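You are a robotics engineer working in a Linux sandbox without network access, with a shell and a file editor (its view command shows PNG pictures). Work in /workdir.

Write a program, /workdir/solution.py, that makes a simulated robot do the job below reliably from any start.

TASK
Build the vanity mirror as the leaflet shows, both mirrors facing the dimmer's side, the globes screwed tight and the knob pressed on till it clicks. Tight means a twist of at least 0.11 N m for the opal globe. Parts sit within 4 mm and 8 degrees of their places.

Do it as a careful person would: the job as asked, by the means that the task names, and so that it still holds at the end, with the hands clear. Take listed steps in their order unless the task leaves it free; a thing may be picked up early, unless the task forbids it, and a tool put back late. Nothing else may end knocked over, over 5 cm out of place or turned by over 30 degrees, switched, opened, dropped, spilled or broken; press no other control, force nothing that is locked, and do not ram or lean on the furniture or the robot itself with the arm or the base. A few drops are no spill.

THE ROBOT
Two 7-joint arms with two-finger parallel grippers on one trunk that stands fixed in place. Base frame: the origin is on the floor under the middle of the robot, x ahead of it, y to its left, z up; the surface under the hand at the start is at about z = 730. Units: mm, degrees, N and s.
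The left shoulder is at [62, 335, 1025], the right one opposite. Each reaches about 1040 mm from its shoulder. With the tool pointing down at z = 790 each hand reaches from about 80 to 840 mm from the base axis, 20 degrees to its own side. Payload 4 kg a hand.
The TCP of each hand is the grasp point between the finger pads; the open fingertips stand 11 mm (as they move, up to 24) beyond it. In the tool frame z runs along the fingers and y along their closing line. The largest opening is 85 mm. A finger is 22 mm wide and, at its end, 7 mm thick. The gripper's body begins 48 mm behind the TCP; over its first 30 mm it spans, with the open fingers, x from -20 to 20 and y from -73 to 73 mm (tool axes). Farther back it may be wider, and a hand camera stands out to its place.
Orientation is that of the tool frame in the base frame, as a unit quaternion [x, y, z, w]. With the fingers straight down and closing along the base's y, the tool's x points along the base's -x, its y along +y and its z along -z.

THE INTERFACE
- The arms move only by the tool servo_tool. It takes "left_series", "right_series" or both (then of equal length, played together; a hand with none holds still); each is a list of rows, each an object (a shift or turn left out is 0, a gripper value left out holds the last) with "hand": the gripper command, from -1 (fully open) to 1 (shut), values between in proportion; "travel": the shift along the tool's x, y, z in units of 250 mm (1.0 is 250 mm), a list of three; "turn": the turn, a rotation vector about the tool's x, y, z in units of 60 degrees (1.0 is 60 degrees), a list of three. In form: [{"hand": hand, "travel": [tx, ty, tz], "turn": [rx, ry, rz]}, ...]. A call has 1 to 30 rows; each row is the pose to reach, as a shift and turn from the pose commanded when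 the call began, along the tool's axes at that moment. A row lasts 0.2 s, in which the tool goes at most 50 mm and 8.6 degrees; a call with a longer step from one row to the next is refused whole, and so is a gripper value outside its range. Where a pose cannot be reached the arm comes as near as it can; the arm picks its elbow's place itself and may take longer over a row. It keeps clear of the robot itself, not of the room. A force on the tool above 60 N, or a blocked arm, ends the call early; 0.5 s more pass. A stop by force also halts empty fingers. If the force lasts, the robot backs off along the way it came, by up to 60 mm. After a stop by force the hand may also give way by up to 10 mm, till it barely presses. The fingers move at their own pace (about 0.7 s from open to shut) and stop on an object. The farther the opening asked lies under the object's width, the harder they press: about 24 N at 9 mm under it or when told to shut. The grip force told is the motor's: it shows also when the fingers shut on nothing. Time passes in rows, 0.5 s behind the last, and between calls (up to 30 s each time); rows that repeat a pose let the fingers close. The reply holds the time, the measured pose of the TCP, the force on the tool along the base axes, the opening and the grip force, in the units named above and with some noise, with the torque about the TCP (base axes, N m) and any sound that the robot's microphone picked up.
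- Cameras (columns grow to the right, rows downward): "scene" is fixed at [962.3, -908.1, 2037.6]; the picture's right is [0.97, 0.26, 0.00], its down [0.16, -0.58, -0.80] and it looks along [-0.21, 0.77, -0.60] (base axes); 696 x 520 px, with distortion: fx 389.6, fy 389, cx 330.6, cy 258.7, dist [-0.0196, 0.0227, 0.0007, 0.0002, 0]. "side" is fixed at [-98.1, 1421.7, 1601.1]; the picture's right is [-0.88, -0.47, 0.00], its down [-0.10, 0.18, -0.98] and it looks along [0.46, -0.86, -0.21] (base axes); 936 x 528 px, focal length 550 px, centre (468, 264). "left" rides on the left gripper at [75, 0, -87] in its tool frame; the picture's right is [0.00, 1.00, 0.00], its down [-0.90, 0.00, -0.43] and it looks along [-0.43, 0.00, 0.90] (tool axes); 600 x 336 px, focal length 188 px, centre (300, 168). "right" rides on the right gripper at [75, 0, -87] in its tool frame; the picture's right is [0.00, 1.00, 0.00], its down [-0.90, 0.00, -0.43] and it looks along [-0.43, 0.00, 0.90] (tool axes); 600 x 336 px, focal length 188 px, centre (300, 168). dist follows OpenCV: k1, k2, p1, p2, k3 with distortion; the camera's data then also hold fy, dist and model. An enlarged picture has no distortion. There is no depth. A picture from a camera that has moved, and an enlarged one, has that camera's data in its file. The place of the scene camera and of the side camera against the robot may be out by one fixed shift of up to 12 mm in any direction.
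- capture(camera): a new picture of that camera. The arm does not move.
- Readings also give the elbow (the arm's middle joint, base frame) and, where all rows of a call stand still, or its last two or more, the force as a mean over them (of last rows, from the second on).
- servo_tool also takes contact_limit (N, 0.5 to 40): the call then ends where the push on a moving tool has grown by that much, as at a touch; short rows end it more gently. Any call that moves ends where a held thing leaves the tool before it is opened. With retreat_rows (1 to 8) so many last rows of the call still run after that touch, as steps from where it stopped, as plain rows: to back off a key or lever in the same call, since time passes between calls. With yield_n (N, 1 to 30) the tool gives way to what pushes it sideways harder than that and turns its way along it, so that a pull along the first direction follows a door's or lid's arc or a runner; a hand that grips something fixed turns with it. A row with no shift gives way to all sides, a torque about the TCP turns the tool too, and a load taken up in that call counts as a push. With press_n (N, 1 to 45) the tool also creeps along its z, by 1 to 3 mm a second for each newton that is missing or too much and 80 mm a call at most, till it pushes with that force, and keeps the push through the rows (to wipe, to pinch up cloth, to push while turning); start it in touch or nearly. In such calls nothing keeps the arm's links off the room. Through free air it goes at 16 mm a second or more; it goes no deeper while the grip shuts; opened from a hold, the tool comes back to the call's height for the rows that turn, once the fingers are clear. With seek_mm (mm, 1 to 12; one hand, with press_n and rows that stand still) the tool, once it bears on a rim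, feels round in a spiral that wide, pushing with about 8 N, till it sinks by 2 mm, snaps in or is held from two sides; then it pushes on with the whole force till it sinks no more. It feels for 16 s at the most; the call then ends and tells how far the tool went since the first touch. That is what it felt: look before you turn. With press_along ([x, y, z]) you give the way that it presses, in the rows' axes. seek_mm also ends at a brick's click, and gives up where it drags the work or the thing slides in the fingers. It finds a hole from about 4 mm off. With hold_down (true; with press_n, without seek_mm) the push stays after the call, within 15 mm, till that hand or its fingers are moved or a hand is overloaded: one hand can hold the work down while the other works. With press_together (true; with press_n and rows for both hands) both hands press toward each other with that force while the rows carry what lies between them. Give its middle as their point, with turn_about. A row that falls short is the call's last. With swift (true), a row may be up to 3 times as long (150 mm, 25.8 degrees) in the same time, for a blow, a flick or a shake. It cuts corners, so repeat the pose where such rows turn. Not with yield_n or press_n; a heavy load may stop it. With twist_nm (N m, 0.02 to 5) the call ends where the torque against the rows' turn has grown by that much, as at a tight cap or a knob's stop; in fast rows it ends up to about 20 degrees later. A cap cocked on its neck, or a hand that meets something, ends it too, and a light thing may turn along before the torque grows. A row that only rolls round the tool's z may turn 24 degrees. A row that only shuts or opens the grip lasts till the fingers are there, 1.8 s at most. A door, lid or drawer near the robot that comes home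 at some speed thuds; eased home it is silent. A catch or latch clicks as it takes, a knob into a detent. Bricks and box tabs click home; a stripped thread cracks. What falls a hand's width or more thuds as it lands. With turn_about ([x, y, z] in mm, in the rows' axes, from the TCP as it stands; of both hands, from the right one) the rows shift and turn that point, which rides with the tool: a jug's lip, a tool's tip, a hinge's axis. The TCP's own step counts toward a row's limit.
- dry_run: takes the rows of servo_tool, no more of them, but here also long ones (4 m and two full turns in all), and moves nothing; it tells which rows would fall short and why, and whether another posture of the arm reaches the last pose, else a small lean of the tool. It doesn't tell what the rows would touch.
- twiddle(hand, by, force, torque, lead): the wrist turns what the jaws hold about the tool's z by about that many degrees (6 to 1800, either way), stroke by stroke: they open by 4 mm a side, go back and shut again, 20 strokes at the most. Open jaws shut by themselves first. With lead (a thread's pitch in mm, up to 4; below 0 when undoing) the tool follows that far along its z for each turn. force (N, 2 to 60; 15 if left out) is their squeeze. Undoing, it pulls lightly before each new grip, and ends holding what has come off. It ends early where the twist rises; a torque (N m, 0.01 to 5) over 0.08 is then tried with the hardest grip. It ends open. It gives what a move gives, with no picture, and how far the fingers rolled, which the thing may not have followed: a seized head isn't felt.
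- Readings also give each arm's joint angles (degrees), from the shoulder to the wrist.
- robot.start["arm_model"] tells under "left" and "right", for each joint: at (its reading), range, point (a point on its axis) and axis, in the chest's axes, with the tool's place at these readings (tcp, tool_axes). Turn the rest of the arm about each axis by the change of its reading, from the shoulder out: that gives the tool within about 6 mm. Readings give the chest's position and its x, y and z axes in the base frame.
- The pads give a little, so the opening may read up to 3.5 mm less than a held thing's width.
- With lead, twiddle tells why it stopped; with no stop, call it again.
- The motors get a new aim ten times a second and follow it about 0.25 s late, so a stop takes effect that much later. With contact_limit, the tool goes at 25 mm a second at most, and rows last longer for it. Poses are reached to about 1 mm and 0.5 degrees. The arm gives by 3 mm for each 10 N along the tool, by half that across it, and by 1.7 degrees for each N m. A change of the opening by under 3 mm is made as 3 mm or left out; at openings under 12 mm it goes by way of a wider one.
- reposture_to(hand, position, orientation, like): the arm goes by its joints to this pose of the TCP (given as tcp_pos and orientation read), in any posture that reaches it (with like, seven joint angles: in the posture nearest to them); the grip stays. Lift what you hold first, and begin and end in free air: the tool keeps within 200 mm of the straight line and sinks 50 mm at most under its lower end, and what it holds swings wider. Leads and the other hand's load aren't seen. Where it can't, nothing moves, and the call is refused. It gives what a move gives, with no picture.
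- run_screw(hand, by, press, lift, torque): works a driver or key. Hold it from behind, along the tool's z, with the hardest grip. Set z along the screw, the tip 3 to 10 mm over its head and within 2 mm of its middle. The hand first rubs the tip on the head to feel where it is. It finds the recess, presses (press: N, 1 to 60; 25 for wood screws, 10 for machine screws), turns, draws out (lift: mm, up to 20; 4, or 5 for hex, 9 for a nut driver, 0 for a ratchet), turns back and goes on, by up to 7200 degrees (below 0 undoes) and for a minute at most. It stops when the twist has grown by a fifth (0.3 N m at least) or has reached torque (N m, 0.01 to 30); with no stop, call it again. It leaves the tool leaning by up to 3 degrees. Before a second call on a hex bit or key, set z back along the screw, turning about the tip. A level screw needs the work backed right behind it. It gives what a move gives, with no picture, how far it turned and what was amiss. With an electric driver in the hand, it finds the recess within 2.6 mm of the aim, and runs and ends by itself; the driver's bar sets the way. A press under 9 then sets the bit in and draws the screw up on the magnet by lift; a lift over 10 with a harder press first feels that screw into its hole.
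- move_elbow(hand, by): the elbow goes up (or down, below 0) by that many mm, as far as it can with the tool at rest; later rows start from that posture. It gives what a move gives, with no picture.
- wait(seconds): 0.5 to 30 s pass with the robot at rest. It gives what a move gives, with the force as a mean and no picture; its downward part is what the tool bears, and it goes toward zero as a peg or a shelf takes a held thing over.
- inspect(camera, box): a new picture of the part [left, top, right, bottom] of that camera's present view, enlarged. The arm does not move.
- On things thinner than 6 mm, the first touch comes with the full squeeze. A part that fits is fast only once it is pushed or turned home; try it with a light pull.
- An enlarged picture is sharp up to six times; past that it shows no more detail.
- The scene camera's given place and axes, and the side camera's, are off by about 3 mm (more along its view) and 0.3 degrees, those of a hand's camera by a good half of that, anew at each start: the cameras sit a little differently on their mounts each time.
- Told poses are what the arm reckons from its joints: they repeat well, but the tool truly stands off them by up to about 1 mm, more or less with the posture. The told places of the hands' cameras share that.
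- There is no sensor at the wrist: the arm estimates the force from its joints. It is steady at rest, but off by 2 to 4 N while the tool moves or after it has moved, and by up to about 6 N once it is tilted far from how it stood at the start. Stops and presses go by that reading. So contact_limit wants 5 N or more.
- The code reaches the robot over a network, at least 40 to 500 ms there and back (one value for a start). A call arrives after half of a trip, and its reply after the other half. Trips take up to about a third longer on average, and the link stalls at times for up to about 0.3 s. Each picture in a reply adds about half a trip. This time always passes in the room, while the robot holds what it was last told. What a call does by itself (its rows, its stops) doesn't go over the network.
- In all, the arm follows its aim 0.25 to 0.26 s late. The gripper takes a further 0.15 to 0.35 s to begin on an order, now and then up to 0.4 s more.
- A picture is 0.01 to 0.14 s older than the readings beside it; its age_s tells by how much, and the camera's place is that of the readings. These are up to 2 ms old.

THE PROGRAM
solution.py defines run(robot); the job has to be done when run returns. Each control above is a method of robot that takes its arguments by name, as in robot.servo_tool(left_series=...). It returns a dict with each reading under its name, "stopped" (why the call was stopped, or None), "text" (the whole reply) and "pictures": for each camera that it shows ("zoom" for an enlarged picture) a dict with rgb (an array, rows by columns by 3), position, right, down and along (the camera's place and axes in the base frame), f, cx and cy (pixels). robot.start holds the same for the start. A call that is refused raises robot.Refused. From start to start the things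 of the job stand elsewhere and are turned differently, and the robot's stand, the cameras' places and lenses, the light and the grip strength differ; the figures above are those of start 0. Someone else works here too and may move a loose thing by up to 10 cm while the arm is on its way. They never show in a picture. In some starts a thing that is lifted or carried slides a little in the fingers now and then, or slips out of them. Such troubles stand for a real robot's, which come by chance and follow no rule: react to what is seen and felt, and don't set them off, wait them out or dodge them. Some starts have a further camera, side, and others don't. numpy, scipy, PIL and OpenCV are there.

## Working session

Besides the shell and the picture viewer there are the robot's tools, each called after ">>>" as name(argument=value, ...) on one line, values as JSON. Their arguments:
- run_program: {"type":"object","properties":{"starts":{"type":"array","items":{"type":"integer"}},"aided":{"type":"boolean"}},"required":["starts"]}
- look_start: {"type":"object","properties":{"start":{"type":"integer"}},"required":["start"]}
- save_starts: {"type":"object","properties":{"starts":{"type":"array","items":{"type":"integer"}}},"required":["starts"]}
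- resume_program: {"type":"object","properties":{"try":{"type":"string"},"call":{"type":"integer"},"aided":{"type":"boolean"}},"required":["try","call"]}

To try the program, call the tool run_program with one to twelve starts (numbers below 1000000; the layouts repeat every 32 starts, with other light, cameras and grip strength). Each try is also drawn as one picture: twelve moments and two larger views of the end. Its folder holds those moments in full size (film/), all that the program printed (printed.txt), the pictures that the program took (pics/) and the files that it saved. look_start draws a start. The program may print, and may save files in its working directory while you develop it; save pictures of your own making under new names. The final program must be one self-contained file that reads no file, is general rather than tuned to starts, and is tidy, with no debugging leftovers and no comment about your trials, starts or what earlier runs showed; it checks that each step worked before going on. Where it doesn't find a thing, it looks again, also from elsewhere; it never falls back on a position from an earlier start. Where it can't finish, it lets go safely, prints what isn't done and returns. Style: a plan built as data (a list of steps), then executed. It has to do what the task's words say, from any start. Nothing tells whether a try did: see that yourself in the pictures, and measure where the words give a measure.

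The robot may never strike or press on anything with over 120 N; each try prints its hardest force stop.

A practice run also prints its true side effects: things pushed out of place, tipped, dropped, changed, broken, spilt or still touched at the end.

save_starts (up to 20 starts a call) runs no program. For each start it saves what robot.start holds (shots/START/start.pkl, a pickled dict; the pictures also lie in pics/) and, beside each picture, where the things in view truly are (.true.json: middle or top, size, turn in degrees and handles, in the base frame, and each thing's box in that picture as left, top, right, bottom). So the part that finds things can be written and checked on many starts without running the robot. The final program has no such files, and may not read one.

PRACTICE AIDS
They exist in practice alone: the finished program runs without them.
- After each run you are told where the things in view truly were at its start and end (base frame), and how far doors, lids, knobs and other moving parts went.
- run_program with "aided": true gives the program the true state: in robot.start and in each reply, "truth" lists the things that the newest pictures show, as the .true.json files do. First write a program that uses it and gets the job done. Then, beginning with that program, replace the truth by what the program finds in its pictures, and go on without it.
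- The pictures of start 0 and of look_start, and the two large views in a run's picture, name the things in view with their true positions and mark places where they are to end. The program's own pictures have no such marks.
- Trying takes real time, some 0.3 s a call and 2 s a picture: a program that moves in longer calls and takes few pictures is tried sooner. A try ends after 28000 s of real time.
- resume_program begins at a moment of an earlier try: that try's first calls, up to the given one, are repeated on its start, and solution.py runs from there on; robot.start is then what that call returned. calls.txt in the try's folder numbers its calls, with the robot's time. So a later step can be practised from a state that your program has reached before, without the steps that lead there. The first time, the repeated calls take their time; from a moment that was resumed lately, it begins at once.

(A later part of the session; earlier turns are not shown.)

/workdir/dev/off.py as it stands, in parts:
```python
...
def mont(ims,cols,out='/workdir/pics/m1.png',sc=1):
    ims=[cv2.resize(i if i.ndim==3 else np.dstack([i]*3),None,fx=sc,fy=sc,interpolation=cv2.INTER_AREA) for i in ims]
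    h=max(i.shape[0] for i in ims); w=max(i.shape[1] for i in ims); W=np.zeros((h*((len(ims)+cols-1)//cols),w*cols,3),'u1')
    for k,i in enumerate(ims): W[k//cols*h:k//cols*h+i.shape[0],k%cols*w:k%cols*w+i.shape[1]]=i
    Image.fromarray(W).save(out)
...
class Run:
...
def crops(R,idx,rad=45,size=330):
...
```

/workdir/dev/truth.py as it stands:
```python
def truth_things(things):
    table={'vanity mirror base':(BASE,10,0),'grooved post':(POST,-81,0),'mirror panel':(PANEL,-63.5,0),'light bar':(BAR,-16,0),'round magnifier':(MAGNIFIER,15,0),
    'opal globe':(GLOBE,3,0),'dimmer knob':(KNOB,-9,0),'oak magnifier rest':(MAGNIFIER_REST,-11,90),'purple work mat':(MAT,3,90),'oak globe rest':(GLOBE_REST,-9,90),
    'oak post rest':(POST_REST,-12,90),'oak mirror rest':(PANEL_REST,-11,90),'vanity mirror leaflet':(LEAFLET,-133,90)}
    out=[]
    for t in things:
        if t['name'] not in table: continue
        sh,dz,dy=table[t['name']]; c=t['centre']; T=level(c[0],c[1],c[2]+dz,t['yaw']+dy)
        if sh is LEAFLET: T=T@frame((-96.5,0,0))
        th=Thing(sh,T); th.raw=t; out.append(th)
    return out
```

```bash
cd /workdir; export PYTHONPATH=$PYTHONPATH:/workdir/dev; cat > /tmp/m.py <<'E'
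from off import *
R=Run('037_start133')
mont(crops(R,[1380,1410,1469,1529],50,300),6,sc=.85)
E
python /tmp/m.py; awk '/build_in.*globe/{n++} n==4' runs/037_start133/debug.txt | grep "best#\|fit#" | sed -n '8,26p' | cut -c1-140
```

```text
980     fit#1320 v169+1 globe s162 e0.96 m0.86 q0.95 727.2,26.4,753.6 y67.5 t70.5 mv 0.4/0.0 T -1.7,-0.6,1.0 y-89 t71
984     fit#1321 v170+1 globe s161 e0.96 m0.89 q0.90 727.0,26.5,753.6 y67.7 t70.5 mv 0.2/0.2 T -1.8,-0.5,0.9 y-89 t71
992     best#1322+1 v171+3 globe s318 e0.74 m0.65 q0.48 728.4,167.5,995.5 y-125.5 t2.5 mv 2.5/2.8 T 1.1,1.5,-1.5 y-99 t3
992     best#1323+17 v171+3 globe s324 e0.79 m0.70 q0.52 733.1,172.0,997.8 y-124.4 t3.3 mv 9.4/3.3 T 6.2,6.5,0.8 y-99 t3
992     best#1340+11 v171+3 globe s330 e0.81 m0.75 q0.54 732.3,171.0,997.2 y-123.4 t5.1 mv 1.5/2.1 T 5.4,5.7,0.2 y-99 t3
992     best#1351+29 v171+3 globe s328 e0.81 m0.76 q0.53 731.9,170.5,997.0 y-122.5 t5.9 mv 0.6/1.3 T 5.2,5.3,-0.0 y-99 t3
992     fit#1380 v171+3 globe s304 e0.74 m0.63 q0.48 728.5,167.5,995.9 y-125.6 t2.1 mv 2.6/2.4 T 1.3,1.3,-1.1 y-99 t3
992     fit#1380 v171+3 base s2079 e0.73 m0.76 q0.61 620.7,180.9,765.1 y-19.9 t0.2 mv 1.0/0.6 T -0.3,-0.1,-0.4 y-21 t0
1000     best#1381+1 v174+3 globe s313 e0.72 m0.68 q0.47 727.4,165.9,967.0 y-124.0 t0.6 mv 2.8/2.5 T 0.4,1.0,-1.0 y-98 t2
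1000     best#1382+17 v174+3 globe s332 e0.82 m0.75 q0.55 731.5,170.0,969.2 y-122.9 t5.9 mv 9.0/4.3 T 4.8,5.8,1.2 y-98 t2
1000     best#1399+11 v174+3 globe s323 e0.85 m0.80 q0.57 730.6,169.0,968.6 y-122.6 t7.3 mv 1.5/1.4 T 4.0,5.0,0.6 y-98 t2
1000     fit#1410 v174+3 globe s326 e0.85 m0.79 q0.57 730.3,168.7,968.8 y-122.1 t8.0 mv 0.5/0.9 T 3.7,4.7,0.9 y-98 t2
1000     fit#1410 v174+3 base s1758 e0.82 m0.82 q0.69 621.1,181.3,765.2 y-19.9 t0.1 mv 1.0/0.1 T 0.1,0.3,-0.3 y-21 t0
1007     best#1411+1 v177+3 globe s326 e0.81 m0.74 q0.53 727.2,166.9,959.8 y-124.5 t0.7 mv 0.6/1.0 T 5.2,5.8,-0.3 y-100 t7
1007     best#1412+17 v177+3 globe s328 e0.80 m0.74 q0.53 727.2,166.9,959.8 y-125.0 t0.4 mv 0.6/0.7 T 5.2,5.8,-0.3 y-100 t7
1007     best#1429+11 v177+3 globe s325 e0.82 m0.75 q0.54 727.3,166.8,959.7 y-121.7 t0.9 mv 0.2/3.4 T 5.4,5.7,-0.3 y-100 t7
1007     best#1440+29 v177+3 globe s308 e0.83 m0.80 q0.55 726.8,166.9,959.1 y-124.6 t0.5 mv 0.7/3.0 T 4.8,5.8,-0.9 y-100 t7
1007     fit#1469 v177+3 globe s326 e0.81 m0.74 q0.53 727.3,166.9,960.1 y-124.5 t0.7 mv 0.4/1.0 T 5.3,5.8,0.1 y-100 t7
1007     fit#1469 v177+3 base s2435 e0.78 m0.81 q0.63 621.0,181.4,765.2 y-20.0 t0.1 mv 0.8/0.2 T -0.0,0.4,-0.3 y-21 t0
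```

View /workdir/pics/m1.png

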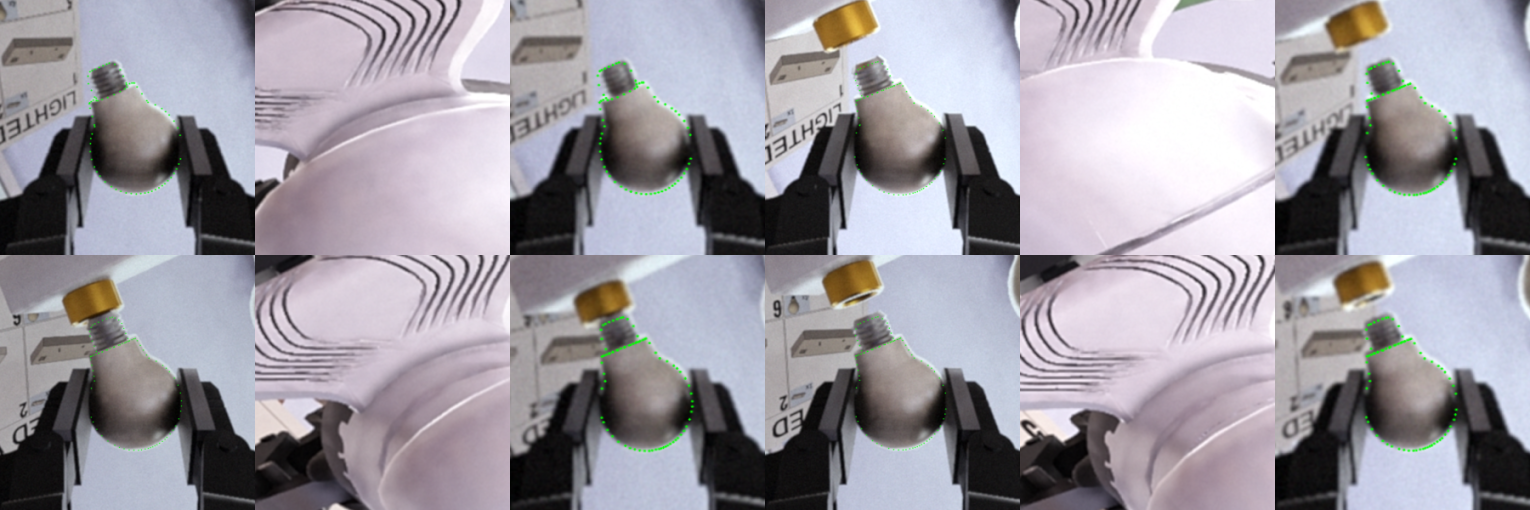

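```bash
cd /workdir; wc -l src/*.py; cat src/j_watch.py
```

```text
   118 src/a_geometry.py
   150 src/b_shapes.py
   128 src/c_pictures.py
   226 src/d_fitting.py
   223 src/e_arm.py
   187 src/f_planning.py
    52 src/g_crew.py
   167 src/h_finding.py
   224 src/i_grasping.py
   236 src/j_watch.py
   393 src/k_job.py
  2104 total


# ---------------------------------------------------------------- keeping track of the things

GOOD_FIT, FAIR_FIT, POOR_FIT = 0.55, 0.4, 0.3


def outline(*things):
    return np.vstack([carried(thing.pose, thing.shape.corners) for thing in things])


def offset_from(part, pose):
    """How far the farthest corner of the part is from where it would be at the pose."""
    return norm(outline(part) - carried(pose, part.shape.corners), axis=1).max()


def turned(thing, turns):
    """The thing's pose turned about the middle of its main piece by each of the rotation vectors."""
    pivot = carried(thing.pose, thing.shape.solids[0].centre)
    return [motion(np.array([0, 0, 0, *turn]), np.eye(3), pivot) @ thing.pose for turn in turns]


def settled(thing, world):
    """The poses near the present one in which the thing rests squarely, in its rest or on the floor."""
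    poses, lies = [], ALL_LIES[thing.shape]
    for lie in [lie for lie in lies if world.has_under(lie.rest, thing.centre)] or [lie for lie in lies if not lie.rest]:
        turns = [pose[:3, :3] @ rotation(lie.turn).T for pose in lookalikes(thing.shape, levelled(thing))]
        turn = max(turns, key=lambda matrix: round(matrix[2, 2], 3))
        if angle(turn[:, 2], Z) < 25:
            pose = lie.pose(0, 0, world.floor(thing.centre), heading(turn[:, 0]))
            poses.append(shifted(pose, (thing.centre - carried(pose, thing.shape.centre)) * (1, 1, 0)))
    return poses


def rolled(globe):
    """The globe's pose, and the ways that it could stand, lie or hold its foot up with its ball at the same place."""
    turns = [rotation(Z * yaw) @ rotation(Y * tilt) for tilt, step in ((0, 360), (70, 30), (135, 60)) for yaw in range(0, 360, step)]
    return [globe.pose] + [frame(globe.pose[:3, 3], turn) for turn in turns]


def propped(thing, world):
    """The poses in which a thing that rests squarely would lie if something held one of its sides up."""
    along = max(thing.pose[:3, :3].T * np.ptp(thing.shape.box, axis=0)[:, None] * (1, 1, 0), key=norm)
    poses = turned(thing, [tilt * unit(axis) for axis in (along, np.cross(Z, along)) for tilt in (7, -7, 16, -16, 28, -28)])
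    return [shifted(pose, Z * (world.floor(thing.centre) - 3 - carried(pose, thing.shape.skin)[:, 2].min())) for pose in poses]


def sunk(shape, pose):
    return carried(pose, shape.skin)[:, 2].min() < TABLE_Z - 4 - 0.15 * shape.radius


def measure(views, thing, world):
    """Fits a thing as resting squarely, unless it fits clearly better askew or at another height."""
    shape, squarely = thing.shape, settled(thing, world)

    def freely(poses):
        return best_fit(views, thing, poses, lambda: standing([thing], 8, 5, 6, 12), world.things, 8)

    if shape is GLOBE:
        freely([thing.pose])
        freely([pose for pose in rolled(thing) if not sunk(shape, pose)] or [thing.pose])
    turns = [0 * Z, 15 * Z, -15 * Z]
    turns += [tilt * levelled(thing)[:3, 1] for tilt in (-20, 20, 40) if shape in (GLOBE, KNOB)]
    freely(turned(thing, turns))
    askew = freely(lookalikes(shape, thing.pose))
    askew_pose = thing.pose
    squarely += settled(thing, world)
    if squarely:
        square = best_fit(views, thing, lookalikes(shape, *squarely), lambda: standing([thing], 6, 0.4, 0.1, 8), world.things, 6)
        square_pose = thing.pose
        if shape not in (BASE, GLOBE) and POOR_FIT < max(square.quality, askew.quality) < 0.7:
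            freely([askew_pose] + propped(thing, world))
            askew, askew_pose = freely(lookalikes(shape, thing.pose)), thing.pose
        if square.merit > askew.merit - 0.06 or shape is BASE:
            thing.pose = square_pose
            return square
    thing.pose = askew_pose
    return Fit() if sunk(shape, askew_pose) else askew


def measure_held(views, arm, world, hosts):
    """Fits the part in the fingers together with its hosts; returns the fit of each.

    The part is taken to sit about as it was gripped, unless it has clearly slid along the pads or turned between them.
    """
    part, play, axes = arm.load, np.array(HANDLING[arm.load.shape].play), arm.pose[:3, :3]
    gripped = arm.pose @ arm.as_gripped
    point = min(HANDLING[part.shape].points, key=lambda point: norm(carried(arm.as_gripped, point)))
    pivot, ways, tips = carried(gripped, point), np.eye(3)[play[3:] > 1], np.outer((0, 20, -20, 35, -35), Y)

    def freedom():
        return Freedom([part], play, axes, carried(part.pose, point))

    def varied(pose, slides=((0, 0),), turns=(0 * Y,)):
        return [motion(np.array([x, 0, z, *turn]), axes, carried(pose, point)) @ pose for x, z in slides for turn in turns]

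    def best_of(poses, reach=5.0):
        return best_fit(views, part, poses, freedom, world.things, reach)

    still, pose = best_of([gripped], 3.5), part.pose
    best_of([gripped] + varied(gripped, lathe([(6, 0), (12, 0)], count=8)[:, :2]))
    moved = best_of(varied(part.pose, turns=[*tips, *9 * ways, *-9 * ways]))
    if moved.quality < GOOD_FIT:
        moved = best_of([part.pose] + varied(gripped, np.outer((8, 0, -8, -16), axes[2, ::2]), [*tips, 9 * Y, -9 * Y]))
    has_moved = moved.merit > still.merit + 0.12
    pose, quality = (part.pose, moved.quality) if has_moved else (pose, still.quality)
    if quality < (FAIR_FIT if hosts else POOR_FIT):
        raise Trouble(f"the {part.shape.name} is not seen well in the fingers")
    change = np.array([carried(pose, point) - pivot, rotation_vector((pose @ inv(gripped))[:3, :3])]) @ axes
    if has_moved or norm(change[0]) > 3.5:
        gripped = motion(change.ravel() * (play > 1), axes, pivot) @ gripped
    part.pose, arm.as_gripped = gripped, inv(arm.pose) @ gripped
    fits = fit(views, [freedom()] + ([standing(hosts, 3, 0.7, 0.1, 1.5)] if hosts else []), world.things, 3.5)
    arm.in_hand = inv(arm.pose) @ part.pose
    return fits


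class Watch(Crew):
    """Finds the things, and finds them again when they are no longer where they were."""

    def __init__(self, robot):
        super().__init__(robot)
        self.surveys, self.survey_views, self.troubles = 0, [], 0

    def survey(self):
        """Pictures of the mat and the table round it; each survey takes them from other places than the last."""
        world = self.world
        elevations = ((83, 70, 60), (65, 75, 55))[self.surveys % 2]
        azimuths = ((0,), (30, 330, 150, 210), (60, 300, 120, 240))[self.surveys % 3]
        self.surveys, self.survey_views = self.surveys + 1, []
        world.mat = world.mat or Chart([self.look(rectangle(300, 300, MAT_Z, 490, y), 430, elevations, azimuths)
                                        for y in (360, 30, -300)]).mat()
        spots = world.mat.centre + block((0,), (-420, -210, 0, 210, 420), (0,))[:, None] + block((-140, 10, 160), (0,), (18,))
        self.survey_views = [self.look(spot + rectangle(155, 250, 0), 430, elevations, azimuths) for spot in np.vstack(spots)]
        return Chart(self.survey_views)

    def take_stock(self):
        world, chart = self.world, self.survey()
        world.mat = chart.mat()
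        on_mat = carried(world.mat.pose, rectangle(140, 420, 0))[:, :2]
        chart.find(world, (LEAFLET,), USUAL_LIES, AHEAD)
        for thing in chart.find(world, (BASE, BAR, PANEL), USUAL_LIES):
            if thing.shape is PANEL:
                world.things.append(Thing(PANEL_REST, level(*thing.pose[:2, 3], MAT_Z, heading(thing.pose[:3, 1]))))
        chart.find(world, (POST_REST, GLOBE_REST, MAGNIFIER_REST), USUAL_LIES, (on_mat.min(axis=0), on_mat.max(axis=0)))
        chart.find(world, (POST, GLOBE, MAGNIFIER, KNOB), USUAL_LIES)
        absent = [shape.name for shape in STOCK if world.missing(shape)]
        if absent and self.surveys < 2 or world.missing(BASE) or world.missing(LEAFLET):
            raise Trouble("not found: " + ", ".join(absent))
        world.base = world.all(BASE)[0]

    def calibrate(self):
        """Finds how the cameras sit on the hands, from views of the base from all sides."""
        world, base, views = self.world, self.world.base, []
        for arm, (azimuth, elevation) in itertools.product(self.arms, ((0, 80), (90, 55), (180, 80), (270, 55))):
            for _, pose in itertools.islice(viewpoints(world, [arm], outline(base), 280, (elevation, 68, 45),
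                                                       (azimuth, azimuth - 30, azimuth + 30), base), 1):
                with suppress(Trouble):
                    self.go(arm, pose)
                    views.append(self.picture(arm, outline(base)))
        world.set_base(base.pose)
        if best_fit(views, base, lookalikes(BASE, base.pose), lambda: standing([base], 8, 2, LEVEL), world.things, 7).quality < FAIR_FIT:
            self.search(base)
            raise Trouble("the base was not where it had been")
        world.set_base(base.pose)
        rests = world.all(GLOBE_REST) + world.all(MAGNIFIER_REST) + world.all(POST_REST)
        fit(views + self.survey_views, [standing([base], 8, 0.5, LEVEL)] + [standing([rest], 8, 4, LEVEL) for rest in rests],
            world.things, 5, calibrate=True)
        for thing in [world.mat] + [thing for thing in world.things if thing not in (base, *rests)]:
            result = fit(self.survey_views, [standing([thing], 4, 3, 3 if thing.shape in HANDLING else LEVEL, 5)], world.things, 4)[0]
            if thing.shape in HANDLING and result.quality < 0.5:
                self.locate(thing)
        self.survey_views = []

    def close_views(self, thing):
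        """Pictures of a thing from above and from its broad side; after troubles, from other sides than before."""
        distance, dice = 170 + 0.7 * thing.shape.radius, np.random.default_rng(self.troubles)

        def look(elevations, azimuths):
            chosen = dice.permutation(azimuths)[:len(azimuths) // (3 if self.troubles > 1 else 1)]
            return self.look(outline(thing), distance, elevations, chosen, thing)

        views = [look((80, 65, 55), range(0, 360, 30))]
        if thing.shape is GLOBE and thing.seat is None:
            best_fit(views, thing, rolled(thing), lambda: standing([thing], 8, 3, 2, 12), self.world.things, 8)
        return views + [look((50, 60, 40), heading(levelled(thing)[:3, 1]) + np.array([0, 30, 150, 180, 210, 330]))]

    def examine(self, thing):
        """Measures a thing from close by; tells whether it is there."""
        return measure(self.close_views(thing), thing, self.world).quality > GOOD_FIT

    def search(self, thing):
        """Looks for a thing that has left its place: close by from two sides, then all over the table."""
        world, before, near = self.world, thing.pose, rectangle(150, 150, MAT_Z + 15, *thing.centre[:2])
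        members = world.assembly() if thing is world.base else [thing]
        for attempt in range(4):
            chart = self.survey() if attempt > 1 else Chart([self.look(near, 430, (83, 70, 60), (azimuth, azimuth + 180))
                                                             for azimuth in (45 * attempt, 45 * attempt + 90)])
            for floor in (MAT_Z, world.base.pose[2, 3]):
                for found in chart.find(world.without(*members), [thing.shape], ALL_LIES, floor=floor):
                    thing.pose = found.pose
                    if self.sees_base(chart.views) if thing is world.base else self.examine(thing):
                        return
                    thing.pose = before
                    world.set_base(world.base.pose)
        raise Fatal(f"the {thing.shape.name} was not found")

    def locate(self, thing, *elsewhere):
        """Finds a thing where it is thought to be, at one of the other poses or by a search."""
        for pose in (before := thing.pose, *elsewhere):
            thing.pose = pose
            if self.examine(thing):
                return
        thing.pose = before
        self.search(thing)

    def sees_base(self, views):
        """Measures the base with all that is built in; tells whether it is about where it was."""
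        world = self.world
        world.set_base(world.base.pose)
        before = world.base.pose
        if fit(views, [standing(world.assembly(), 3, 0.5, 0.1, 2)], world.things, 5)[0].quality > FAIR_FIT:
            return True
        world.set_base(before)
        return False

    def locate_base(self):
        points = outline(*self.world.assembly())
        if not (self.sees_base(self.both_pictures(points))
                or self.sees_base([self.look(points, 330, (65, 55, 75), subject=self.world.base)])):
            self.search(self.world.base)

    def front_view(self, part, turns=(0, 25, -25, 50, -50, 180, 205, 155)):
        """A picture of a part and the base from the dimmer's side or, failing that, from behind."""
        base = self.world.base
        return self.look(outline(part, base), 320, (50, 40, 60), [heading(base.pose[:3, 1]) + turn for turn in turns], part)
```

```bash
cd /workdir; cat src/k_job.py
```

```text
# ---------------------------------------------------------------- the work

THREAD_PITCH, THREAD_TURN, TIGHTENING_NM = 2.0, 1080.0, 0.18
TWISTING = Handling(GLOBE, 36.0, [0 * Z], (Y,), (0,), ((0, 14, 0),), ALL_ROUND, stand_off=45, least_spare=15)
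STROKE = -np.linspace(0, 60, 16)
STROKING = Handling(GLOBE, 36.0, [-3 * Z], (Y,), (15, 22, 30), ((0, 13, 0),), ALL_ROUND, sweep=STROKE[3::3],
                    stand_off=45, least_spare=15)
PRESSING = Handling(KNOB, 0.0, [18 * Z], (Y,), (6, 10, 17, 25, 35, 45, 55), ((10, 0, 0), (-10, 0, 0)), ALL_ROUND,
                    stand_off=25, least_spare=15)
NUDGES = [0 * X] * 2 + [bearing(turn) for turn in (90, 270, 0, 180)] + [1.9 * bearing(turn) for turn in range(30, 390, 60)]


class Job(Watch):
    """Takes parts to their places; whereabouts are the poses where the part in hand would be if it had slipped."""

    whereabouts = ()

    def hosts(self, place):
        return self.world.assembly() if place.host is self.world.base else [place.host] if place.host else []

    def confirm(self, arm, part):
        """Measures the part that the hand is about to take; returns the small motion that this shows."""
        before = part.pose
        result = fit([self.picture(arm, outline(part))], [standing([part], 1.5, 0.2, 0.1, 2)], self.world.things, 3)[0]
        if result.quality < FAIR_FIT or offset_from(part, before) > 6:
            part.pose = before
            raise Trouble(f"the {part.shape.name} is no longer where it was")
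        return part.pose @ inv(before)

    def pick_up(self, part, transfer):
        arm, handling = transfer.arm, HANDLING[part.shape]
        arm.fingers(handling.opening_in(Room(self.world, [part]), transfer.tool))
        self.go(arm, backed(transfer.tool, handling.stand_off))
        tool = self.confirm(arm, part) @ transfer.tool
        arm.move(backed(tool, handling.stand_off - 10))
        if arm.feel(tool, 8, 5) and apart(arm.pose, tool)[0] > 2:
            raise Trouble(f"the hand met something on its way to the {part.shape.name}")
        self.confirm(arm, part)
        arm.fingers(max(handling.width - 12, 0))
        if abs(arm.opening - handling.width + 1) > 3.5:
            raise Trouble(f"the fingers did not close on the {part.shape.name}")
        arm.load, part.seat, self.whereabouts = part, None, [part.pose]
        arm.in_hand = arm.as_gripped = inv(transfer.grasp)
        arm.move(shifted(arm.aim, Z * 32), 6)
        if self.world.base.is_under(part.centre) and not self.sees_base(self.both_pictures(outline(self.world.base))):
            arm.feel(shifted(arm.aim, -Z * 32))
            self.let_go(arm)
            raise Trouble(f"the base came up with the {part.shape.name}")

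    def sight(self, arm, place):
        """Measures the part in the fingers and what it goes into, in the same pictures."""
        world, part, hosts = self.world, arm.load, self.hosts(place)
        if not arm.holds():
            raise Trouble(f"the {part.shape.name} has slipped from the fingers")
        part.pose = arm.pose @ arm.in_hand
        views = self.both_pictures(np.vstack([outline(part), carried(place.pose, part.shape.corners)]))
        views += [self.picture(arm, outline(*hosts))] if hosts else []
        world.set_base(world.base.pose)
        if any(result.quality < FAIR_FIT for result in measure_held(views, arm, world, hosts)[1:]):
            raise Trouble(f"the {hosts[0].shape.name} is no longer where it was")

    def as_held(self, arm, place):
        """The cost of putting the held part at the place, and the place as the part will be turned in it."""
        access = Access(Room(self.world, [arm.load]), arm, HANDLING[arm.load.shape], place, inv(arm.in_hand)[None], 0.0)
        cost, tool = access.best(0)
        return cost, None if tool is None else Place(place.host, place.offset @ inv(place.pose) @ tool @ arm.in_hand, place.depth)

    def lower(self, arm, place, nudge):
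        """Lowers the held part just into its place and then all the way; tells whether it got there."""
        part = arm.load
        feet = np.array([-X, X]) * max(part.shape.box[1, 0] - 30, 0)
        arm.move(shifted(place.pose @ inv(arm.in_hand), nudge + Z * (place.depth + 4)), 4)
        for height in [place.depth - 4] * (place.depth > 14) + [-1 if place.depth else -3]:
            touched = arm.feel(shifted(arm.aim, Z * (place.pose[2, 3] + height - (arm.aim @ arm.in_hand)[2, 3])))
            if touched and height > 0:
                return False
            self.sight(arm, place)
            off = carried(part.pose, feet) - carried(shifted(place.pose, Z * max(height, 0)), feet)
            allowed = max(3, 0.05 * place.depth) if place.depth else 7
            if np.abs(off[:, 2]).max() > allowed or norm(off, axis=1).max() > 8:
                return False
            if place.depth and angle(part.pose[:3, 2], place.pose[:3, 2]) > 9:
                return False
        return True

    def raise_to(self, arm, place, height):
        arm.move(shifted(arm.aim, Z * max(place.pose[2, 3] + height - (arm.aim @ arm.in_hand)[2, 3], 0)), 6)

    def let_go(self, arm):
        part = arm.load
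        part.pose = arm.pose @ arm.in_hand
        arm.load = None
        arm.fingers(HANDLING[part.shape].opening_in(Room(self.world, [part]), arm.aim))
        arm.move(backed(arm.aim, HANDLING[part.shape].stand_off), 10)

    def put_down(self, arm, place):
        """Carries the held part to a place and sets it in; where it meets a rim it is lifted and aimed anew."""
        name, place = arm.load.shape.name, self.as_held(arm, place)[1]
        if place is None:
            raise Trouble(f"the {name} cannot be put there as it sits in the fingers")
        self.go(arm, shifted(place.pose @ inv(arm.in_hand), Z * (place.depth + 35)))
        self.sight(arm, place)
        height, self.whereabouts = place.depth + 35, [place.pose]
        for nudge in NUDGES:
            if self.as_held(arm, place)[1] is None:
                raise Trouble(f"the {name} has slid too far in the fingers")
            arm.follow(arm.line(shifted(place.pose @ inv(arm.in_hand), Z * height), 8))
            height = place.depth + 8
            arm.move(shifted(place.pose @ inv(arm.in_hand), Z * height), 8)
            self.sight(arm, place)
            if self.lower(arm, place, place.pose[:3, :3] @ nudge * HANDLING[arm.load.shape].slack):
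                return self.let_go(arm)
            self.raise_to(arm, place, height + 4)
            self.sight(arm, place)
        raise Trouble(f"the {name} did not go in")

    def set_aside(self, arm):
        """Puts the held part down in its rest or on a free spot of the mat; failing that, just as it hangs."""
        planner, hanging = Planner(self.world, [arm], arm.load), frame(axes=HAND_DOWN) @ arm.in_hand
        lowest = min(carried(hanging, arm.load.shape.skin)[:, 2].min(), -fingertip(arm.opening) - 3)
        lie = Lie(rotation_vector(hanging[:3, :3]), hanging[2, 3] - lowest, 360)
        stops = planner.stops + [(100.0, place) for place in planner.free_places(lie, 20)]
        if self.troubles > 2 and arm.load.shape is not PANEL:
            stops = [(penalty, stop) for penalty, stop in stops if stop.host is None]
        stops = [(penalty + self.as_held(arm, stop)[0], stop) for penalty, stop in stops]
        if not stops:
            raise Trouble(f"there is no place to put the {arm.load.shape.name} down")
        self.put_down(arm, min(stops, key=lambda entry: entry[0])[1])

    def sits_at(self, part, seat, views):
        """Measures a part against the base; tells whether it is at the seat, the right way round."""
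        world = self.world
        world.set_base(world.base.pose)
        part.pose = world.base.pose @ seat

        def resting():
            return Freedom([part], (2, 2, 2, 1, 1, 0.3), np.eye(3), part.pose[:3, 3])

        poses = lookalikes(part.shape, part.pose) if part.seat is None else [part.pose]
        best_fit(views, part, poses, resting, world.things, 4, 0.15)
        others = standing([thing for thing in world.assembly() if thing is not part], 1, 0.5, 0.1, 0.5)
        quality = fit(views, [resting(), others], world.things, 3)[0].quality
        distance, turn = apart(part.pose, world.base.pose @ seat)
        return quality > FAIR_FIT and distance < 3.5 and turn < 7

    def check_seat(self, part, seat):
        """Takes a part as built in if it is seen at its seat, at once or from closer by."""
        world = self.world
        seat = min(seat @ HANDLING[part.shape].symmetries, key=lambda pose: apart(world.base.pose @ pose, part.pose)[1])
        views = self.both_pictures(outline(part, *world.all(BAR) * (part.shape is GLOBE) or [world.base]))
        views += [self.front_view(part)] if part.shape in (PANEL, MAGNIFIER) else []
        if not self.sits_at(part, seat, views):
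            part.pose = world.base.pose @ seat
            if not self.sits_at(part, seat, views + self.close_views(part)):
                raise Trouble(f"the {part.shape.name} is not seen at its place")
        part.seat = seat

    def seated(self, seat):
        """The part that is built in at or just over a seat, if any."""
        return next((thing for thing in self.world.assembly()[1:] if apart(thing.seat, seat)[0] < 8), None)

    def make_room(self, part, place):
        """Takes a loose neighbour away from a part that no hand gets at; first one that alone is in the way."""
        world = self.world
        near = [thing for thing in world.things if thing.shape in HANDLING and thing.seat is None
                and thing is not part and norm(thing.centre - part.centre) < 90 + thing.shape.radius]

        def cost_without(*others):
            return Planner(world.without(*others), self.arms, part).plan(place).cost

        if cost_without(*near) == np.inf:
            near = []
        for other in sorted(near, key=lambda other: (cost_without(other), norm(other.centre - part.centre))):
            self.locate(other)
            transfer = Planner(world, self.arms, other, self.troubles).away_from(part.centre)
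            if transfer.arm:
                self.pick_up(other, transfer)
                return self.put_down(transfer.arm, transfer.place)
        raise Trouble(f"no grasp takes the {part.shape.name} to its place")

    def build_in(self, shape, seat, depth):
        """Takes a loose part of the shape to its seat on the base."""
        world = self.world
        if self.seated(seat):
            return
        place = Place(world.base, seat, depth)
        self.locate_base()
        loose = [thing for thing in world.all(shape) if thing.seat is None]
        if not loose:
            loose = [Thing(shape, level(*world.mat.centre[:2], 0))]
            world.things += loose
            self.search(loose[0])
        part = min(loose, key=lambda thing: norm(thing.pose[:3, 3] - place.pose[:3, 3]))
        if len(loose) > 1 and norm(part.pose[:3, 3] - place.pose[:3, 3]) > 30:
            part = min(loose, key=lambda thing: Planner(world, self.arms, thing, self.troubles).plan(place).cost)
        for _ in range(6):
            self.locate(part)
            if norm(part.centre - carried(place.pose, shape.centre)) < 3.5:
                with suppress(Trouble):
                    return self.check_seat(part, seat)
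            transfer = Planner(world, self.arms, part, self.troubles).plan(place)
            if transfer.arm is None:
                self.make_room(part, place)
                continue
            self.pick_up(part, transfer)
            self.put_down(transfer.arm, transfer.place)
            if transfer.place is place:
                return self.check_seat(part, seat)
        raise Trouble(f"the {shape.name} got no nearer to its place")

    def reach_for(self, part, *handlings):
        """Brings a hand to stand off from a built-in part, by the first handling that gets at it.

        Returns the arm, the tool's pose at the part and that handling.
        """
        place, room = Place(None, part.pose), Room(self.world, [part])
        for handling in handlings:
            choices = [(access.best(index)[0] + penalty, arm, access.best(index)[1]) for arm in self.arms
                       for access in [Access(room, arm, handling, place, handling.grasps)]
                       for index, penalty in enumerate(handling.penalties)]
            _, arm, tool = min(choices, key=lambda choice: choice[0])
            if tool is not None:
                break
        else:
            raise Trouble(f"no hand gets at the {part.shape.name}")
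        grasp = inv(part.pose) @ tool
        arm.fingers(handling.opening)
        self.go(arm, backed(tool, handling.stand_off))
        if not self.sees_base(self.both_pictures(outline(*self.world.assembly()))):
            self.locate_base()
            raise Trouble("the base was not where it had been")
        return arm, part.pose @ grasp, handling

    @staticmethod
    def twist_upright(arm):
        """Screws a globe in by rolling the wrist; tells whether the torque was reached."""
        for _ in range(4):
            reply = arm.twiddle(720, lead=THREAD_PITCH, torque=TIGHTENING_NM, force=15)
            if "torque asked for" in str(reply["stopped"]) + reply["text"]:
                return True
        return False

    @staticmethod
    def twist_leaning(arm, globe, tool):
        """Screws a far globe in by swinging a leaning hand round it; tells whether it got tight.

        The whole arm's torque reading is coarse, so the globe has to stop several strokes in a row right at their
        start, or to hold against the slipping fingers long after the thread's end.
        """
        stroke = [globe.pose @ level(0, 0, 0, yaw) @ inv(globe.pose) @ tool for yaw in STROKE]
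        stalls, swung = 0, 0.0
        for _ in range(45):
            arm.fingers(STROKING.width - 12)
            arm.send(stroke[1:], twist_nm=0.3)
            arm.fingers(STROKING.opening - 4)
            reached = np.argmin([apart(pose, arm.pose)[1] for pose in stroke])
            arm.follow(stroke[reached::-1] + stroke[:1])
            stalls, swung = stalls + 1 if reached < 3 else 0, swung - STROKE[reached]
            if stalls >= (3 if swung > 0.9 * THREAD_TURN else 6) or swung > 1.6 * THREAD_TURN:
                return True
        return False

    def screw_tight(self, seat):
        globe = self.seated(seat)
        arm, tool, handling = self.reach_for(globe, TWISTING, STROKING)
        arm.move(backed(tool, 35), 12)
        if arm.feel(tool, 8, 5) and apart(arm.pose, tool)[0] > 2:
            raise Trouble("the hand met something on its way to the globe")
        tight = self.twist_upright(arm) if handling is TWISTING else self.twist_leaning(arm, globe, tool)
        arm.fingers(handling.opening + 6)
        arm.move(backed(arm.aim, handling.stand_off), 10)
        self.check_seat(globe, seat)
        if not tight:
            raise Trouble("the globe did not get tight")

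    def press_home(self, seat):
        knob = self.seated(seat)
        arm, tool, _ = self.reach_for(knob, PRESSING)
        arm.fingers(0.0)
        heard = len(self.link.sounds)
        arm.move(shifted(tool, Z * 12), 10)
        arm.feel(shifted(tool, -Z * 4))
        arm.press_down(25)
        arm.move(backed(arm.aim, 25), 10)
        arm.move(backed(tool, PRESSING.stand_off), 10)
        knob.clicked |= any("snap" in sound or "click" in sound for sound in self.link.sounds[heard:])
        if not knob.clicked:
            raise Trouble("the knob did not click")
        self.check_seat(knob, seat)

    def look_over(self):
        """Checks the finished work from the dimmer's side."""
        world = self.world
        front = heading(world.base.pose[:3, 1])
        views = [self.look(outline(*world.assembly()), 360, (45, 55, 65), front + side * np.array([20, 40, 60, 80]), world.base)
                 for side in (1, -1)]
        if not self.sees_base(views):
            raise Trouble("the base is no longer where it was")
        for part in world.assembly()[1:]:
            if not self.sits_at(part, part.seat, views):
                self.check_seat(part, part.seat)

    def clear_hands(self):
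        for arm in self.arms:
            self.park(arm)

    def recover(self):
        """Leaves both hands empty and clear of the work."""
        for arm in sorted(self.arms, key=lambda arm: arm.load is not None):
            arm.forget_aim()
            if arm.load is None:
                self.back_off(arm)
            elif arm.holds():
                with suppress(Trouble):
                    arm.rise(arm.aim[2, 3] + np.clip(1000 - arm.aim[2, 3], 40, 160))
                self.locate_base()
                self.set_aside(arm)
            else:
                part, arm.load = arm.load, None
                self.back_off(arm)
                part.pose, *elsewhere = self.whereabouts
                self.locate(part, *elsewhere)

    def give_up(self):
        """Puts down what is held, if need be right where it is, and takes the hands away."""
        with suppress(Trouble, Fatal):
            self.recover()
        for arm in self.arms:
            with suppress(Trouble):
                if arm.load:
                    arm.feel(shifted(arm.aim, Z * (TABLE_Z - arm.aim[2, 3])), 6, 5)
                    self.let_go(arm)
                self.park(arm)

    def back_off(self, arm):
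        if Room(self.world).round_hand(arm.pose, arm.opening) < 15:
            arm.fingers(min(arm.opening + 15, Arm.FULL_OPENING) if arm.reading("grasp_force") > 3 else arm.asked)
            arm.feel(backed(arm.aim, 55), 12, 5)


# ---------------------------------------------------------------- the plan

@dataclass
class Step:
    title: str
    action: object
    arguments: tuple = ()


def make_plan():
    """The leaflet's steps; seats are poses in the base's frame, each with the depth that the part goes in."""
    knob = level(55, -30, 0)
    plan = [Step("find the parts", Job.take_stock),
            Step("measure the base", Job.calibrate),
            Step("stand the first post in the base", Job.build_in, (POST, level(-100, 22, -22, 0), 22)),
            Step("stand the second post in the base", Job.build_in, (POST, level(100, 22, -22, 180), 22)),
            Step("slide the mirror panel between the posts", Job.build_in, (PANEL, level(0, 22, 0), 128)),
            Step("lay the light bar on the posts", Job.build_in, (BAR, level(0, 22, 128), 12))]
    for number, x in enumerate(LAMP_PLACES, 1):
        plan += [Step(f"set globe {number} in its socket", Job.build_in, (GLOBE, level(x, 22, 189), 6)),
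                 Step(f"screw globe {number} tight", Job.screw_tight, (level(x, 22, 183),))]
    return plan + [Step("stand the magnifier in the base", Job.build_in, (MAGNIFIER, level(-55, -30, 40), 16)),
                   Step("set the knob on its shaft", Job.build_in, (KNOB, shifted(knob, 2 * Z), 9)),
                   Step("press the knob on till it clicks", Job.press_home, (knob,)),
                   Step("look the work over", Job.look_over),
                   Step("take the hands away", Job.clear_hands)]


def perform(job, step, tries=8):
    """Carries a step out, clearing up and beginning it anew after each trouble."""
    for job.troubles in range(tries):
        try:
            if job.troubles:
                job.recover()
            return step.action(job, *step.arguments)
        except Trouble as trouble:
            print(f"{step.title}: {trouble}")
    raise Fatal(f"could not {step.title}")


def run(robot):
    job, pending = Job(robot), make_plan()
    try:
        while pending:
            perform(job, pending[0])
            pending.pop(0)
    except Fatal as reason:
        job.give_up()
        print(f"Stopped: {reason}. Not done: " + "; ".join(step.title for step in pending))
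    else:
        print("The vanity mirror is built.")
```

```bash
cd /workdir; sed -n 1,226p src/d_fitting.py
```

```text
# ---------------------------------------------------------------- fitting a shape's edges to pictures

class Tracing:
    """Points along the edges of a thing that one view should show, in the thing's own frame."""

    def __init__(self, view, thing, others):
        self.view, self.thing = view, thing
        eye, shape = view.camera[:3, 3], thing.shape
        own_eye = local(thing.pose, eye)
        ends, inside, tones, marks, outlines = [], [], [], [], []
        for solid in shape.solids:
            edges, outline = solid.edges(own_eye)
            ends.append(edges)
            inside.append(np.tile(solid.centre, (len(edges), 1)))
            tones += [solid.tone if flag else None for flag in outline]
            marks += list(outline & solid.telling)
            outlines += list(outline)
        for line, facing in shape.marks:
            if np.dot(unit(own_eye - line[0]), facing) > 0.2:
                ends.append(np.stack([line[:-1], line[1:]], axis=1))
                inside.append(np.tile(line.mean(axis=0), (len(line) - 1, 1)))
                tones += [None] * (len(line) - 1)
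                marks += [True] * (len(line) - 1)
                outlines += [False] * (len(line) - 1)
        ends = np.vstack(ends)
        pixels, _ = view.project(carried(thing.pose, ends))
        spans = norm(pixels[:, 1] - pixels[:, 0], axis=1)
        counts = np.clip(np.round(spans / 7), 1, 80).astype(int)
        edge = np.repeat(np.arange(len(ends)), counts)
        share = (np.arange(len(edge)) - np.repeat(np.cumsum(counts) - counts, counts) + 0.5) / counts[edge]
        along = (ends[:, 1] - ends[:, 0])[edge]
        points = ends[edge, 0] + share[:, None] * along
        placed = carried(thing.pose, points)
        pixels, depth = view.project(placed)
        keep = view.holds(pixels) & (depth > 30) & (spans[edge] > 0.5)
        for solid in shape.solids:
            keep[keep] = ~solid.hides(own_eye, points[keep])
        nearby = [other for other in others if other is not thing and
                  norm(np.cross(other.centre - eye, unit(thing.centre - eye))) < other.shape.radius + shape.radius]
        for pose, solid in view.screens + [(other.pose, solid) for other in nearby for solid in other.shape.solids]:
            keep[keep] = ~solid.hides(local(pose, eye), local(pose, placed[keep]), 0.8)
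        self.points, self.along, self.inside = points[keep], unit(along[keep]), np.vstack(inside)[edge][keep]
        self.length = ((spans / counts)[edge] * depth / view.f)[keep]
        self.tone, self.mark = np.array(tones, object)[edge][keep], np.array(marks)[edge][keep]
        self.outline = np.array(outlines)[edge][keep]

    def project(self, camera):
        """Each point's pixel, the edge's outward normal there and the mm that a pixel spans."""
        pixels, depth = self.view.project(carried(self.thing.pose, self.points), camera)
        ahead, _ = self.view.project(carried(self.thing.pose, self.points + self.along), camera)
        inside, _ = self.view.project(carried(self.thing.pose, self.inside), camera)
        normals = unit(ahead - pixels)[:, ::-1] * (1, -1)
        normals *= np.where(np.sum(normals * (pixels - inside), axis=1) < 0, -1, 1)[:, None]
        return pixels, normals, depth / self.view.f

    def match(self, camera, reach):
        """Looks across each edge, up to reach mm either way, for the likeliest step in colour."""
        pixels, normals, scale = self.project(camera)
        half = np.maximum(reach / scale, 2.5)
        count = int(np.clip(half.max(), 4, 40))
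        pitch = half / count
        offsets = np.arange(-count - 4, count + 5) * pitch[:, None]
        line = pixels[:, None] + offsets[..., None] * normals[:, None]
        beside = 1.5 * (normals[:, ::-1] * (1, -1))[:, None]
        colour = sum(sampled(self.view.lab, line + k * beside) for k in (-1, 0, 1)) / 3
        step = np.zeros(offsets.shape)
        step[:, 1:-1] = norm(colour[:, 2:] - colour[:, :-2], axis=2) / np.minimum(pitch, 1.5)[:, None]
        merit = step / (step + 12.0)
        self.within, self.beyond = np.ones(offsets.shape), np.zeros(offsets.shape)
        for tone in set(self.tone) - {None}:
            rows = self.tone == tone
            depth = (np.maximum(1.2 / scale[rows], 3.0)[:, None] * normals[rows])[:, None]
            self.within[rows] = sampled(self.view.tones[tone], line[rows] - depth)
            self.beyond[rows] = sampled(self.view.tones[tone], line[rows] + depth)
        merit *= (0.4 + 0.6 * self.within) * (1 - 0.4 * self.beyond) * np.exp(-0.5 * (offsets / half[:, None]) ** 2)
        peak = (step >= np.roll(step, 1, axis=1)) & (step > np.roll(step, -1, axis=1)) & (step > 2.5)
        merit *= peak & (np.abs(offsets) <= half[:, None]) & self.view.holds(line, 1)
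        row, best = np.arange(len(pixels)), np.clip(merit.argmax(axis=1), 1, offsets.shape[1] - 2)
        before, at, after = (step[row, best + k] for k in (-1, 0, 1))
        fine = np.clip(0.5 * (before - after) / np.minimum(before - 2 * at + after, -1e-6), -0.5, 0.5)
        self.found = pixels + ((offsets[row, best] + fine * pitch)[:, None] * normals)
        self.strength = np.where(merit[row, best] > 0, np.clip(at / 8.0, 0, 1), 0.0)
        self.within, self.beyond = self.within[:, count + 4], self.beyond[:, count + 4]
        self.glare = sampled(self.view.glare, pixels[:, None] + np.array([[-3], [0], [3]]) * normals[:, None]).min(axis=1)

    def errors(self, camera):
        """How far each found edge lies from the model's in mm, its spread, and the way that closes the gap."""
        pixels, normals, scale = self.project(camera)
        slope = (pixels - self.view.middle) / self.view.f
        way = np.column_stack([normals, -np.sum(normals * slope, axis=1)]) @ camera[:3, :3].T
        return np.sum((self.found - pixels) * normals, axis=1) * scale, np.hypot(0.3, 0.5 * scale), way


@dataclass
class Fit:
    """How well a model lies on the pictures; all but seen (mm of edge) are shares."""
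    seen: float = 0.0
    edges: float = 0.0
    colour: float = 0.0
    marks: float = 0.0

    @property
    def quality(self):
        return self.edges * (0.6 + 0.4 * self.colour) * min(self.seen / 50, 1.0)

    @property
    def merit(self):
        return self.quality + 0.5 * self.marks


@dataclass
class Freedom:
    """How far things that move as one may be off: three shifts and three turns about the pivot, along the axes."""
    things: list
    spreads: tuple
    axes: np.ndarray
    pivot: np.ndarray


LEVEL = 0.01


def standing(things, shift=8.0, lift=3.0, tilt=1.0, turn=8.0):
    return Freedom(things, (shift, shift, lift, tilt, tilt, turn), np.eye(3), things[0].centre)


def motion(change, axes, pivot):
    """A shift and a turn about the pivot, both given along the axes."""
    turn = rotation(axes @ change[3:])
    return frame(pivot + axes @ change[:3] - turn @ pivot, turn)


def fit(views, freedoms, others=(), reach=6.0, calibrate=False):
    """Moves things until their edges lie on those in the views, and returns a Fit for each freedom.

    The others may hide edges. Fitted along with them are a small drift of each camera place, a swell
    of the outlines by blur and, with calibrate, the errors of the cameras.
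    """
    groups = {thing: k for k, freedom in enumerate(freedoms) for thing in freedom.things}
    sources = list({view.source: None for view in views}) if calibrate else []
    stations = {view: next(first for first in views if apart(first.told, view.told)[0] < 1) for view in views}
    unknowns = {("pose", k): freedom.spreads for k, freedom in enumerate(freedoms)}
    unknowns.update({("error", source): Camera.PLAY for source in sources})
    unknowns.update({("drift", view): (np.hypot(0.35, 0.002 * norm(view.told[:3, 3] - freedoms[0].pivot)),) * 3
                     for view in stations.values()})
    unknowns.update({("swell", view, k): (0.25,) for view in views for k in range(len(freedoms))})
    ends = np.cumsum([len(spreads) for spreads in unknowns.values()])
    slots = {key: slice(end - len(spreads), end) for (key, spreads), end in zip(unknowns.items(), ends)}
    spreads = np.concatenate(list(unknowns.values()))
    state = np.zeros(len(spreads))
    poses, errors = {thing: thing.pose for thing in groups}, {source: source.error for source in sources}
    screens = [*groups, *(other for other in others if other not in groups)]

    def camera(view):
        return shifted(view.camera, state[slots["drift", stations[view]]])

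    def equations(tracing, tolerance):
        view, group = tracing.view, groups[tracing.thing]
        error, spread, way = tracing.errors(camera(view))
        error -= tracing.outline * state[slots["swell", view, group]]
        weight = tracing.strength * np.minimum(tracing.length / 12, 0.5) * np.where(tracing.outline | tracing.mark, 1, 0.3)
        weight /= spread ** 2 * (1 + (error / np.maximum(spread * 1.2, tolerance)) ** 2)
        points, axes = carried(tracing.thing.pose, tracing.points), freedoms[group].axes
        lever = np.radians(np.cross(points - freedoms[group].pivot - axes @ state[slots["pose", group]][:3], way))
        slopes = np.zeros((len(points), len(state)))
        slopes[:, slots["pose", group]] = np.hstack([way @ axes, lever @ axes])
        slopes[:, slots["drift", stations[view]]] = -way
        slopes[:, slots["swell", view, group]] = tracing.outline[:, None]
        if calibrate:
            lever, axes = np.radians(np.cross(points - view.camera[:3, 3], way)), view.told[:3, :3]
            slopes[:, slots["error", view.source]] = -np.hstack([way @ axes, lever @ axes])
        return slopes.T @ (slopes * weight[:, None]), slopes.T @ (weight * error)

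    for span in [reach * 0.6 ** k for k in range(8) if reach * 0.6 ** k > 1.5] + [1.5, 1.2]:
        tracings = [Tracing(view, thing, screens) for view in views for thing in groups if view.shows(thing)]
        tracings = [tracing for tracing in tracings if len(tracing.points) > 3]
        for anew in (True, False, True, False):
            normal, pull = np.diag(1 / spreads ** 2), -state / spreads ** 2
            for tracing in tracings:
                if anew:
                    tracing.match(camera(tracing.view), span)
                more = equations(tracing, span * (0.35 if anew else 0.25))
                normal, pull = normal + more[0], pull + more[1]
            state += np.linalg.solve(normal, pull)
            for thing, k in groups.items():
                thing.pose = motion(state[slots["pose", k]], freedoms[k].axes, freedoms[k].pivot) @ poses[thing]
            for source in sources:
                source.error = motion(state[slots["error", source]], np.eye(3), np.zeros(3)) @ errors[source]
    return [judge([(tracing, camera(tracing.view)) for tracing in tracings if tracing.thing in freedom.things])
            for freedom in freedoms]


def judge(tracings):
    """Rates a fit by the share of its edges that the pictures bear out.

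    Short edges across a thing count for more than their length, as they alone fix it lengthwise. An edge that is
    missing where the picture is burnt out counts for little.
    """
    if not tracings:
        return Fit()
    rows = []
    for tracing, camera in tracings:
        tracing.match(camera, 1.5)
        error, spread, _ = tracing.errors(camera)
        way = np.abs(tracing.along).argmax(axis=1)
        worth = (1 - 0.75 * tracing.glare * (1 - tracing.strength)) / np.sqrt(np.bincount(way, tracing.length)[way] + 10)
        rows.append(np.column_stack([tracing.length, worth, tracing.strength * np.exp(-0.5 * (error / (2 * spread)) ** 2),
                                     tracing.within * (1 - 0.7 * tracing.beyond), np.not_equal(tracing.tone, None),
                                     tracing.mark]))
    length, worth, support, colour, toned, mark = np.vstack(rows).T
    weight = length * worth * (1 + toned)
    return Fit(length.sum(), np.sum(support * weight) / weight.sum(),
               np.sum(colour * length * toned) / max(np.sum(length * toned), 1e-6),
               (np.sum(support * length * mark) + 2.5) / (np.sum(length * mark) + 5.0))


def best_fit(views, thing, poses, freedom, others, reach, doubt=0.0):
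    """Fits a thing from each of the poses and keeps the best result; it has to beat the first by the doubt."""
    results = []
    for pose in poses:
        thing.pose = pose
        result = fit(views, [freedom()], others, reach)[0]
        results.append((result.merit - doubt * bool(results), result, thing.pose))
    _, result, thing.pose = max(results, key=lambda entry: entry[0])
    return result
```

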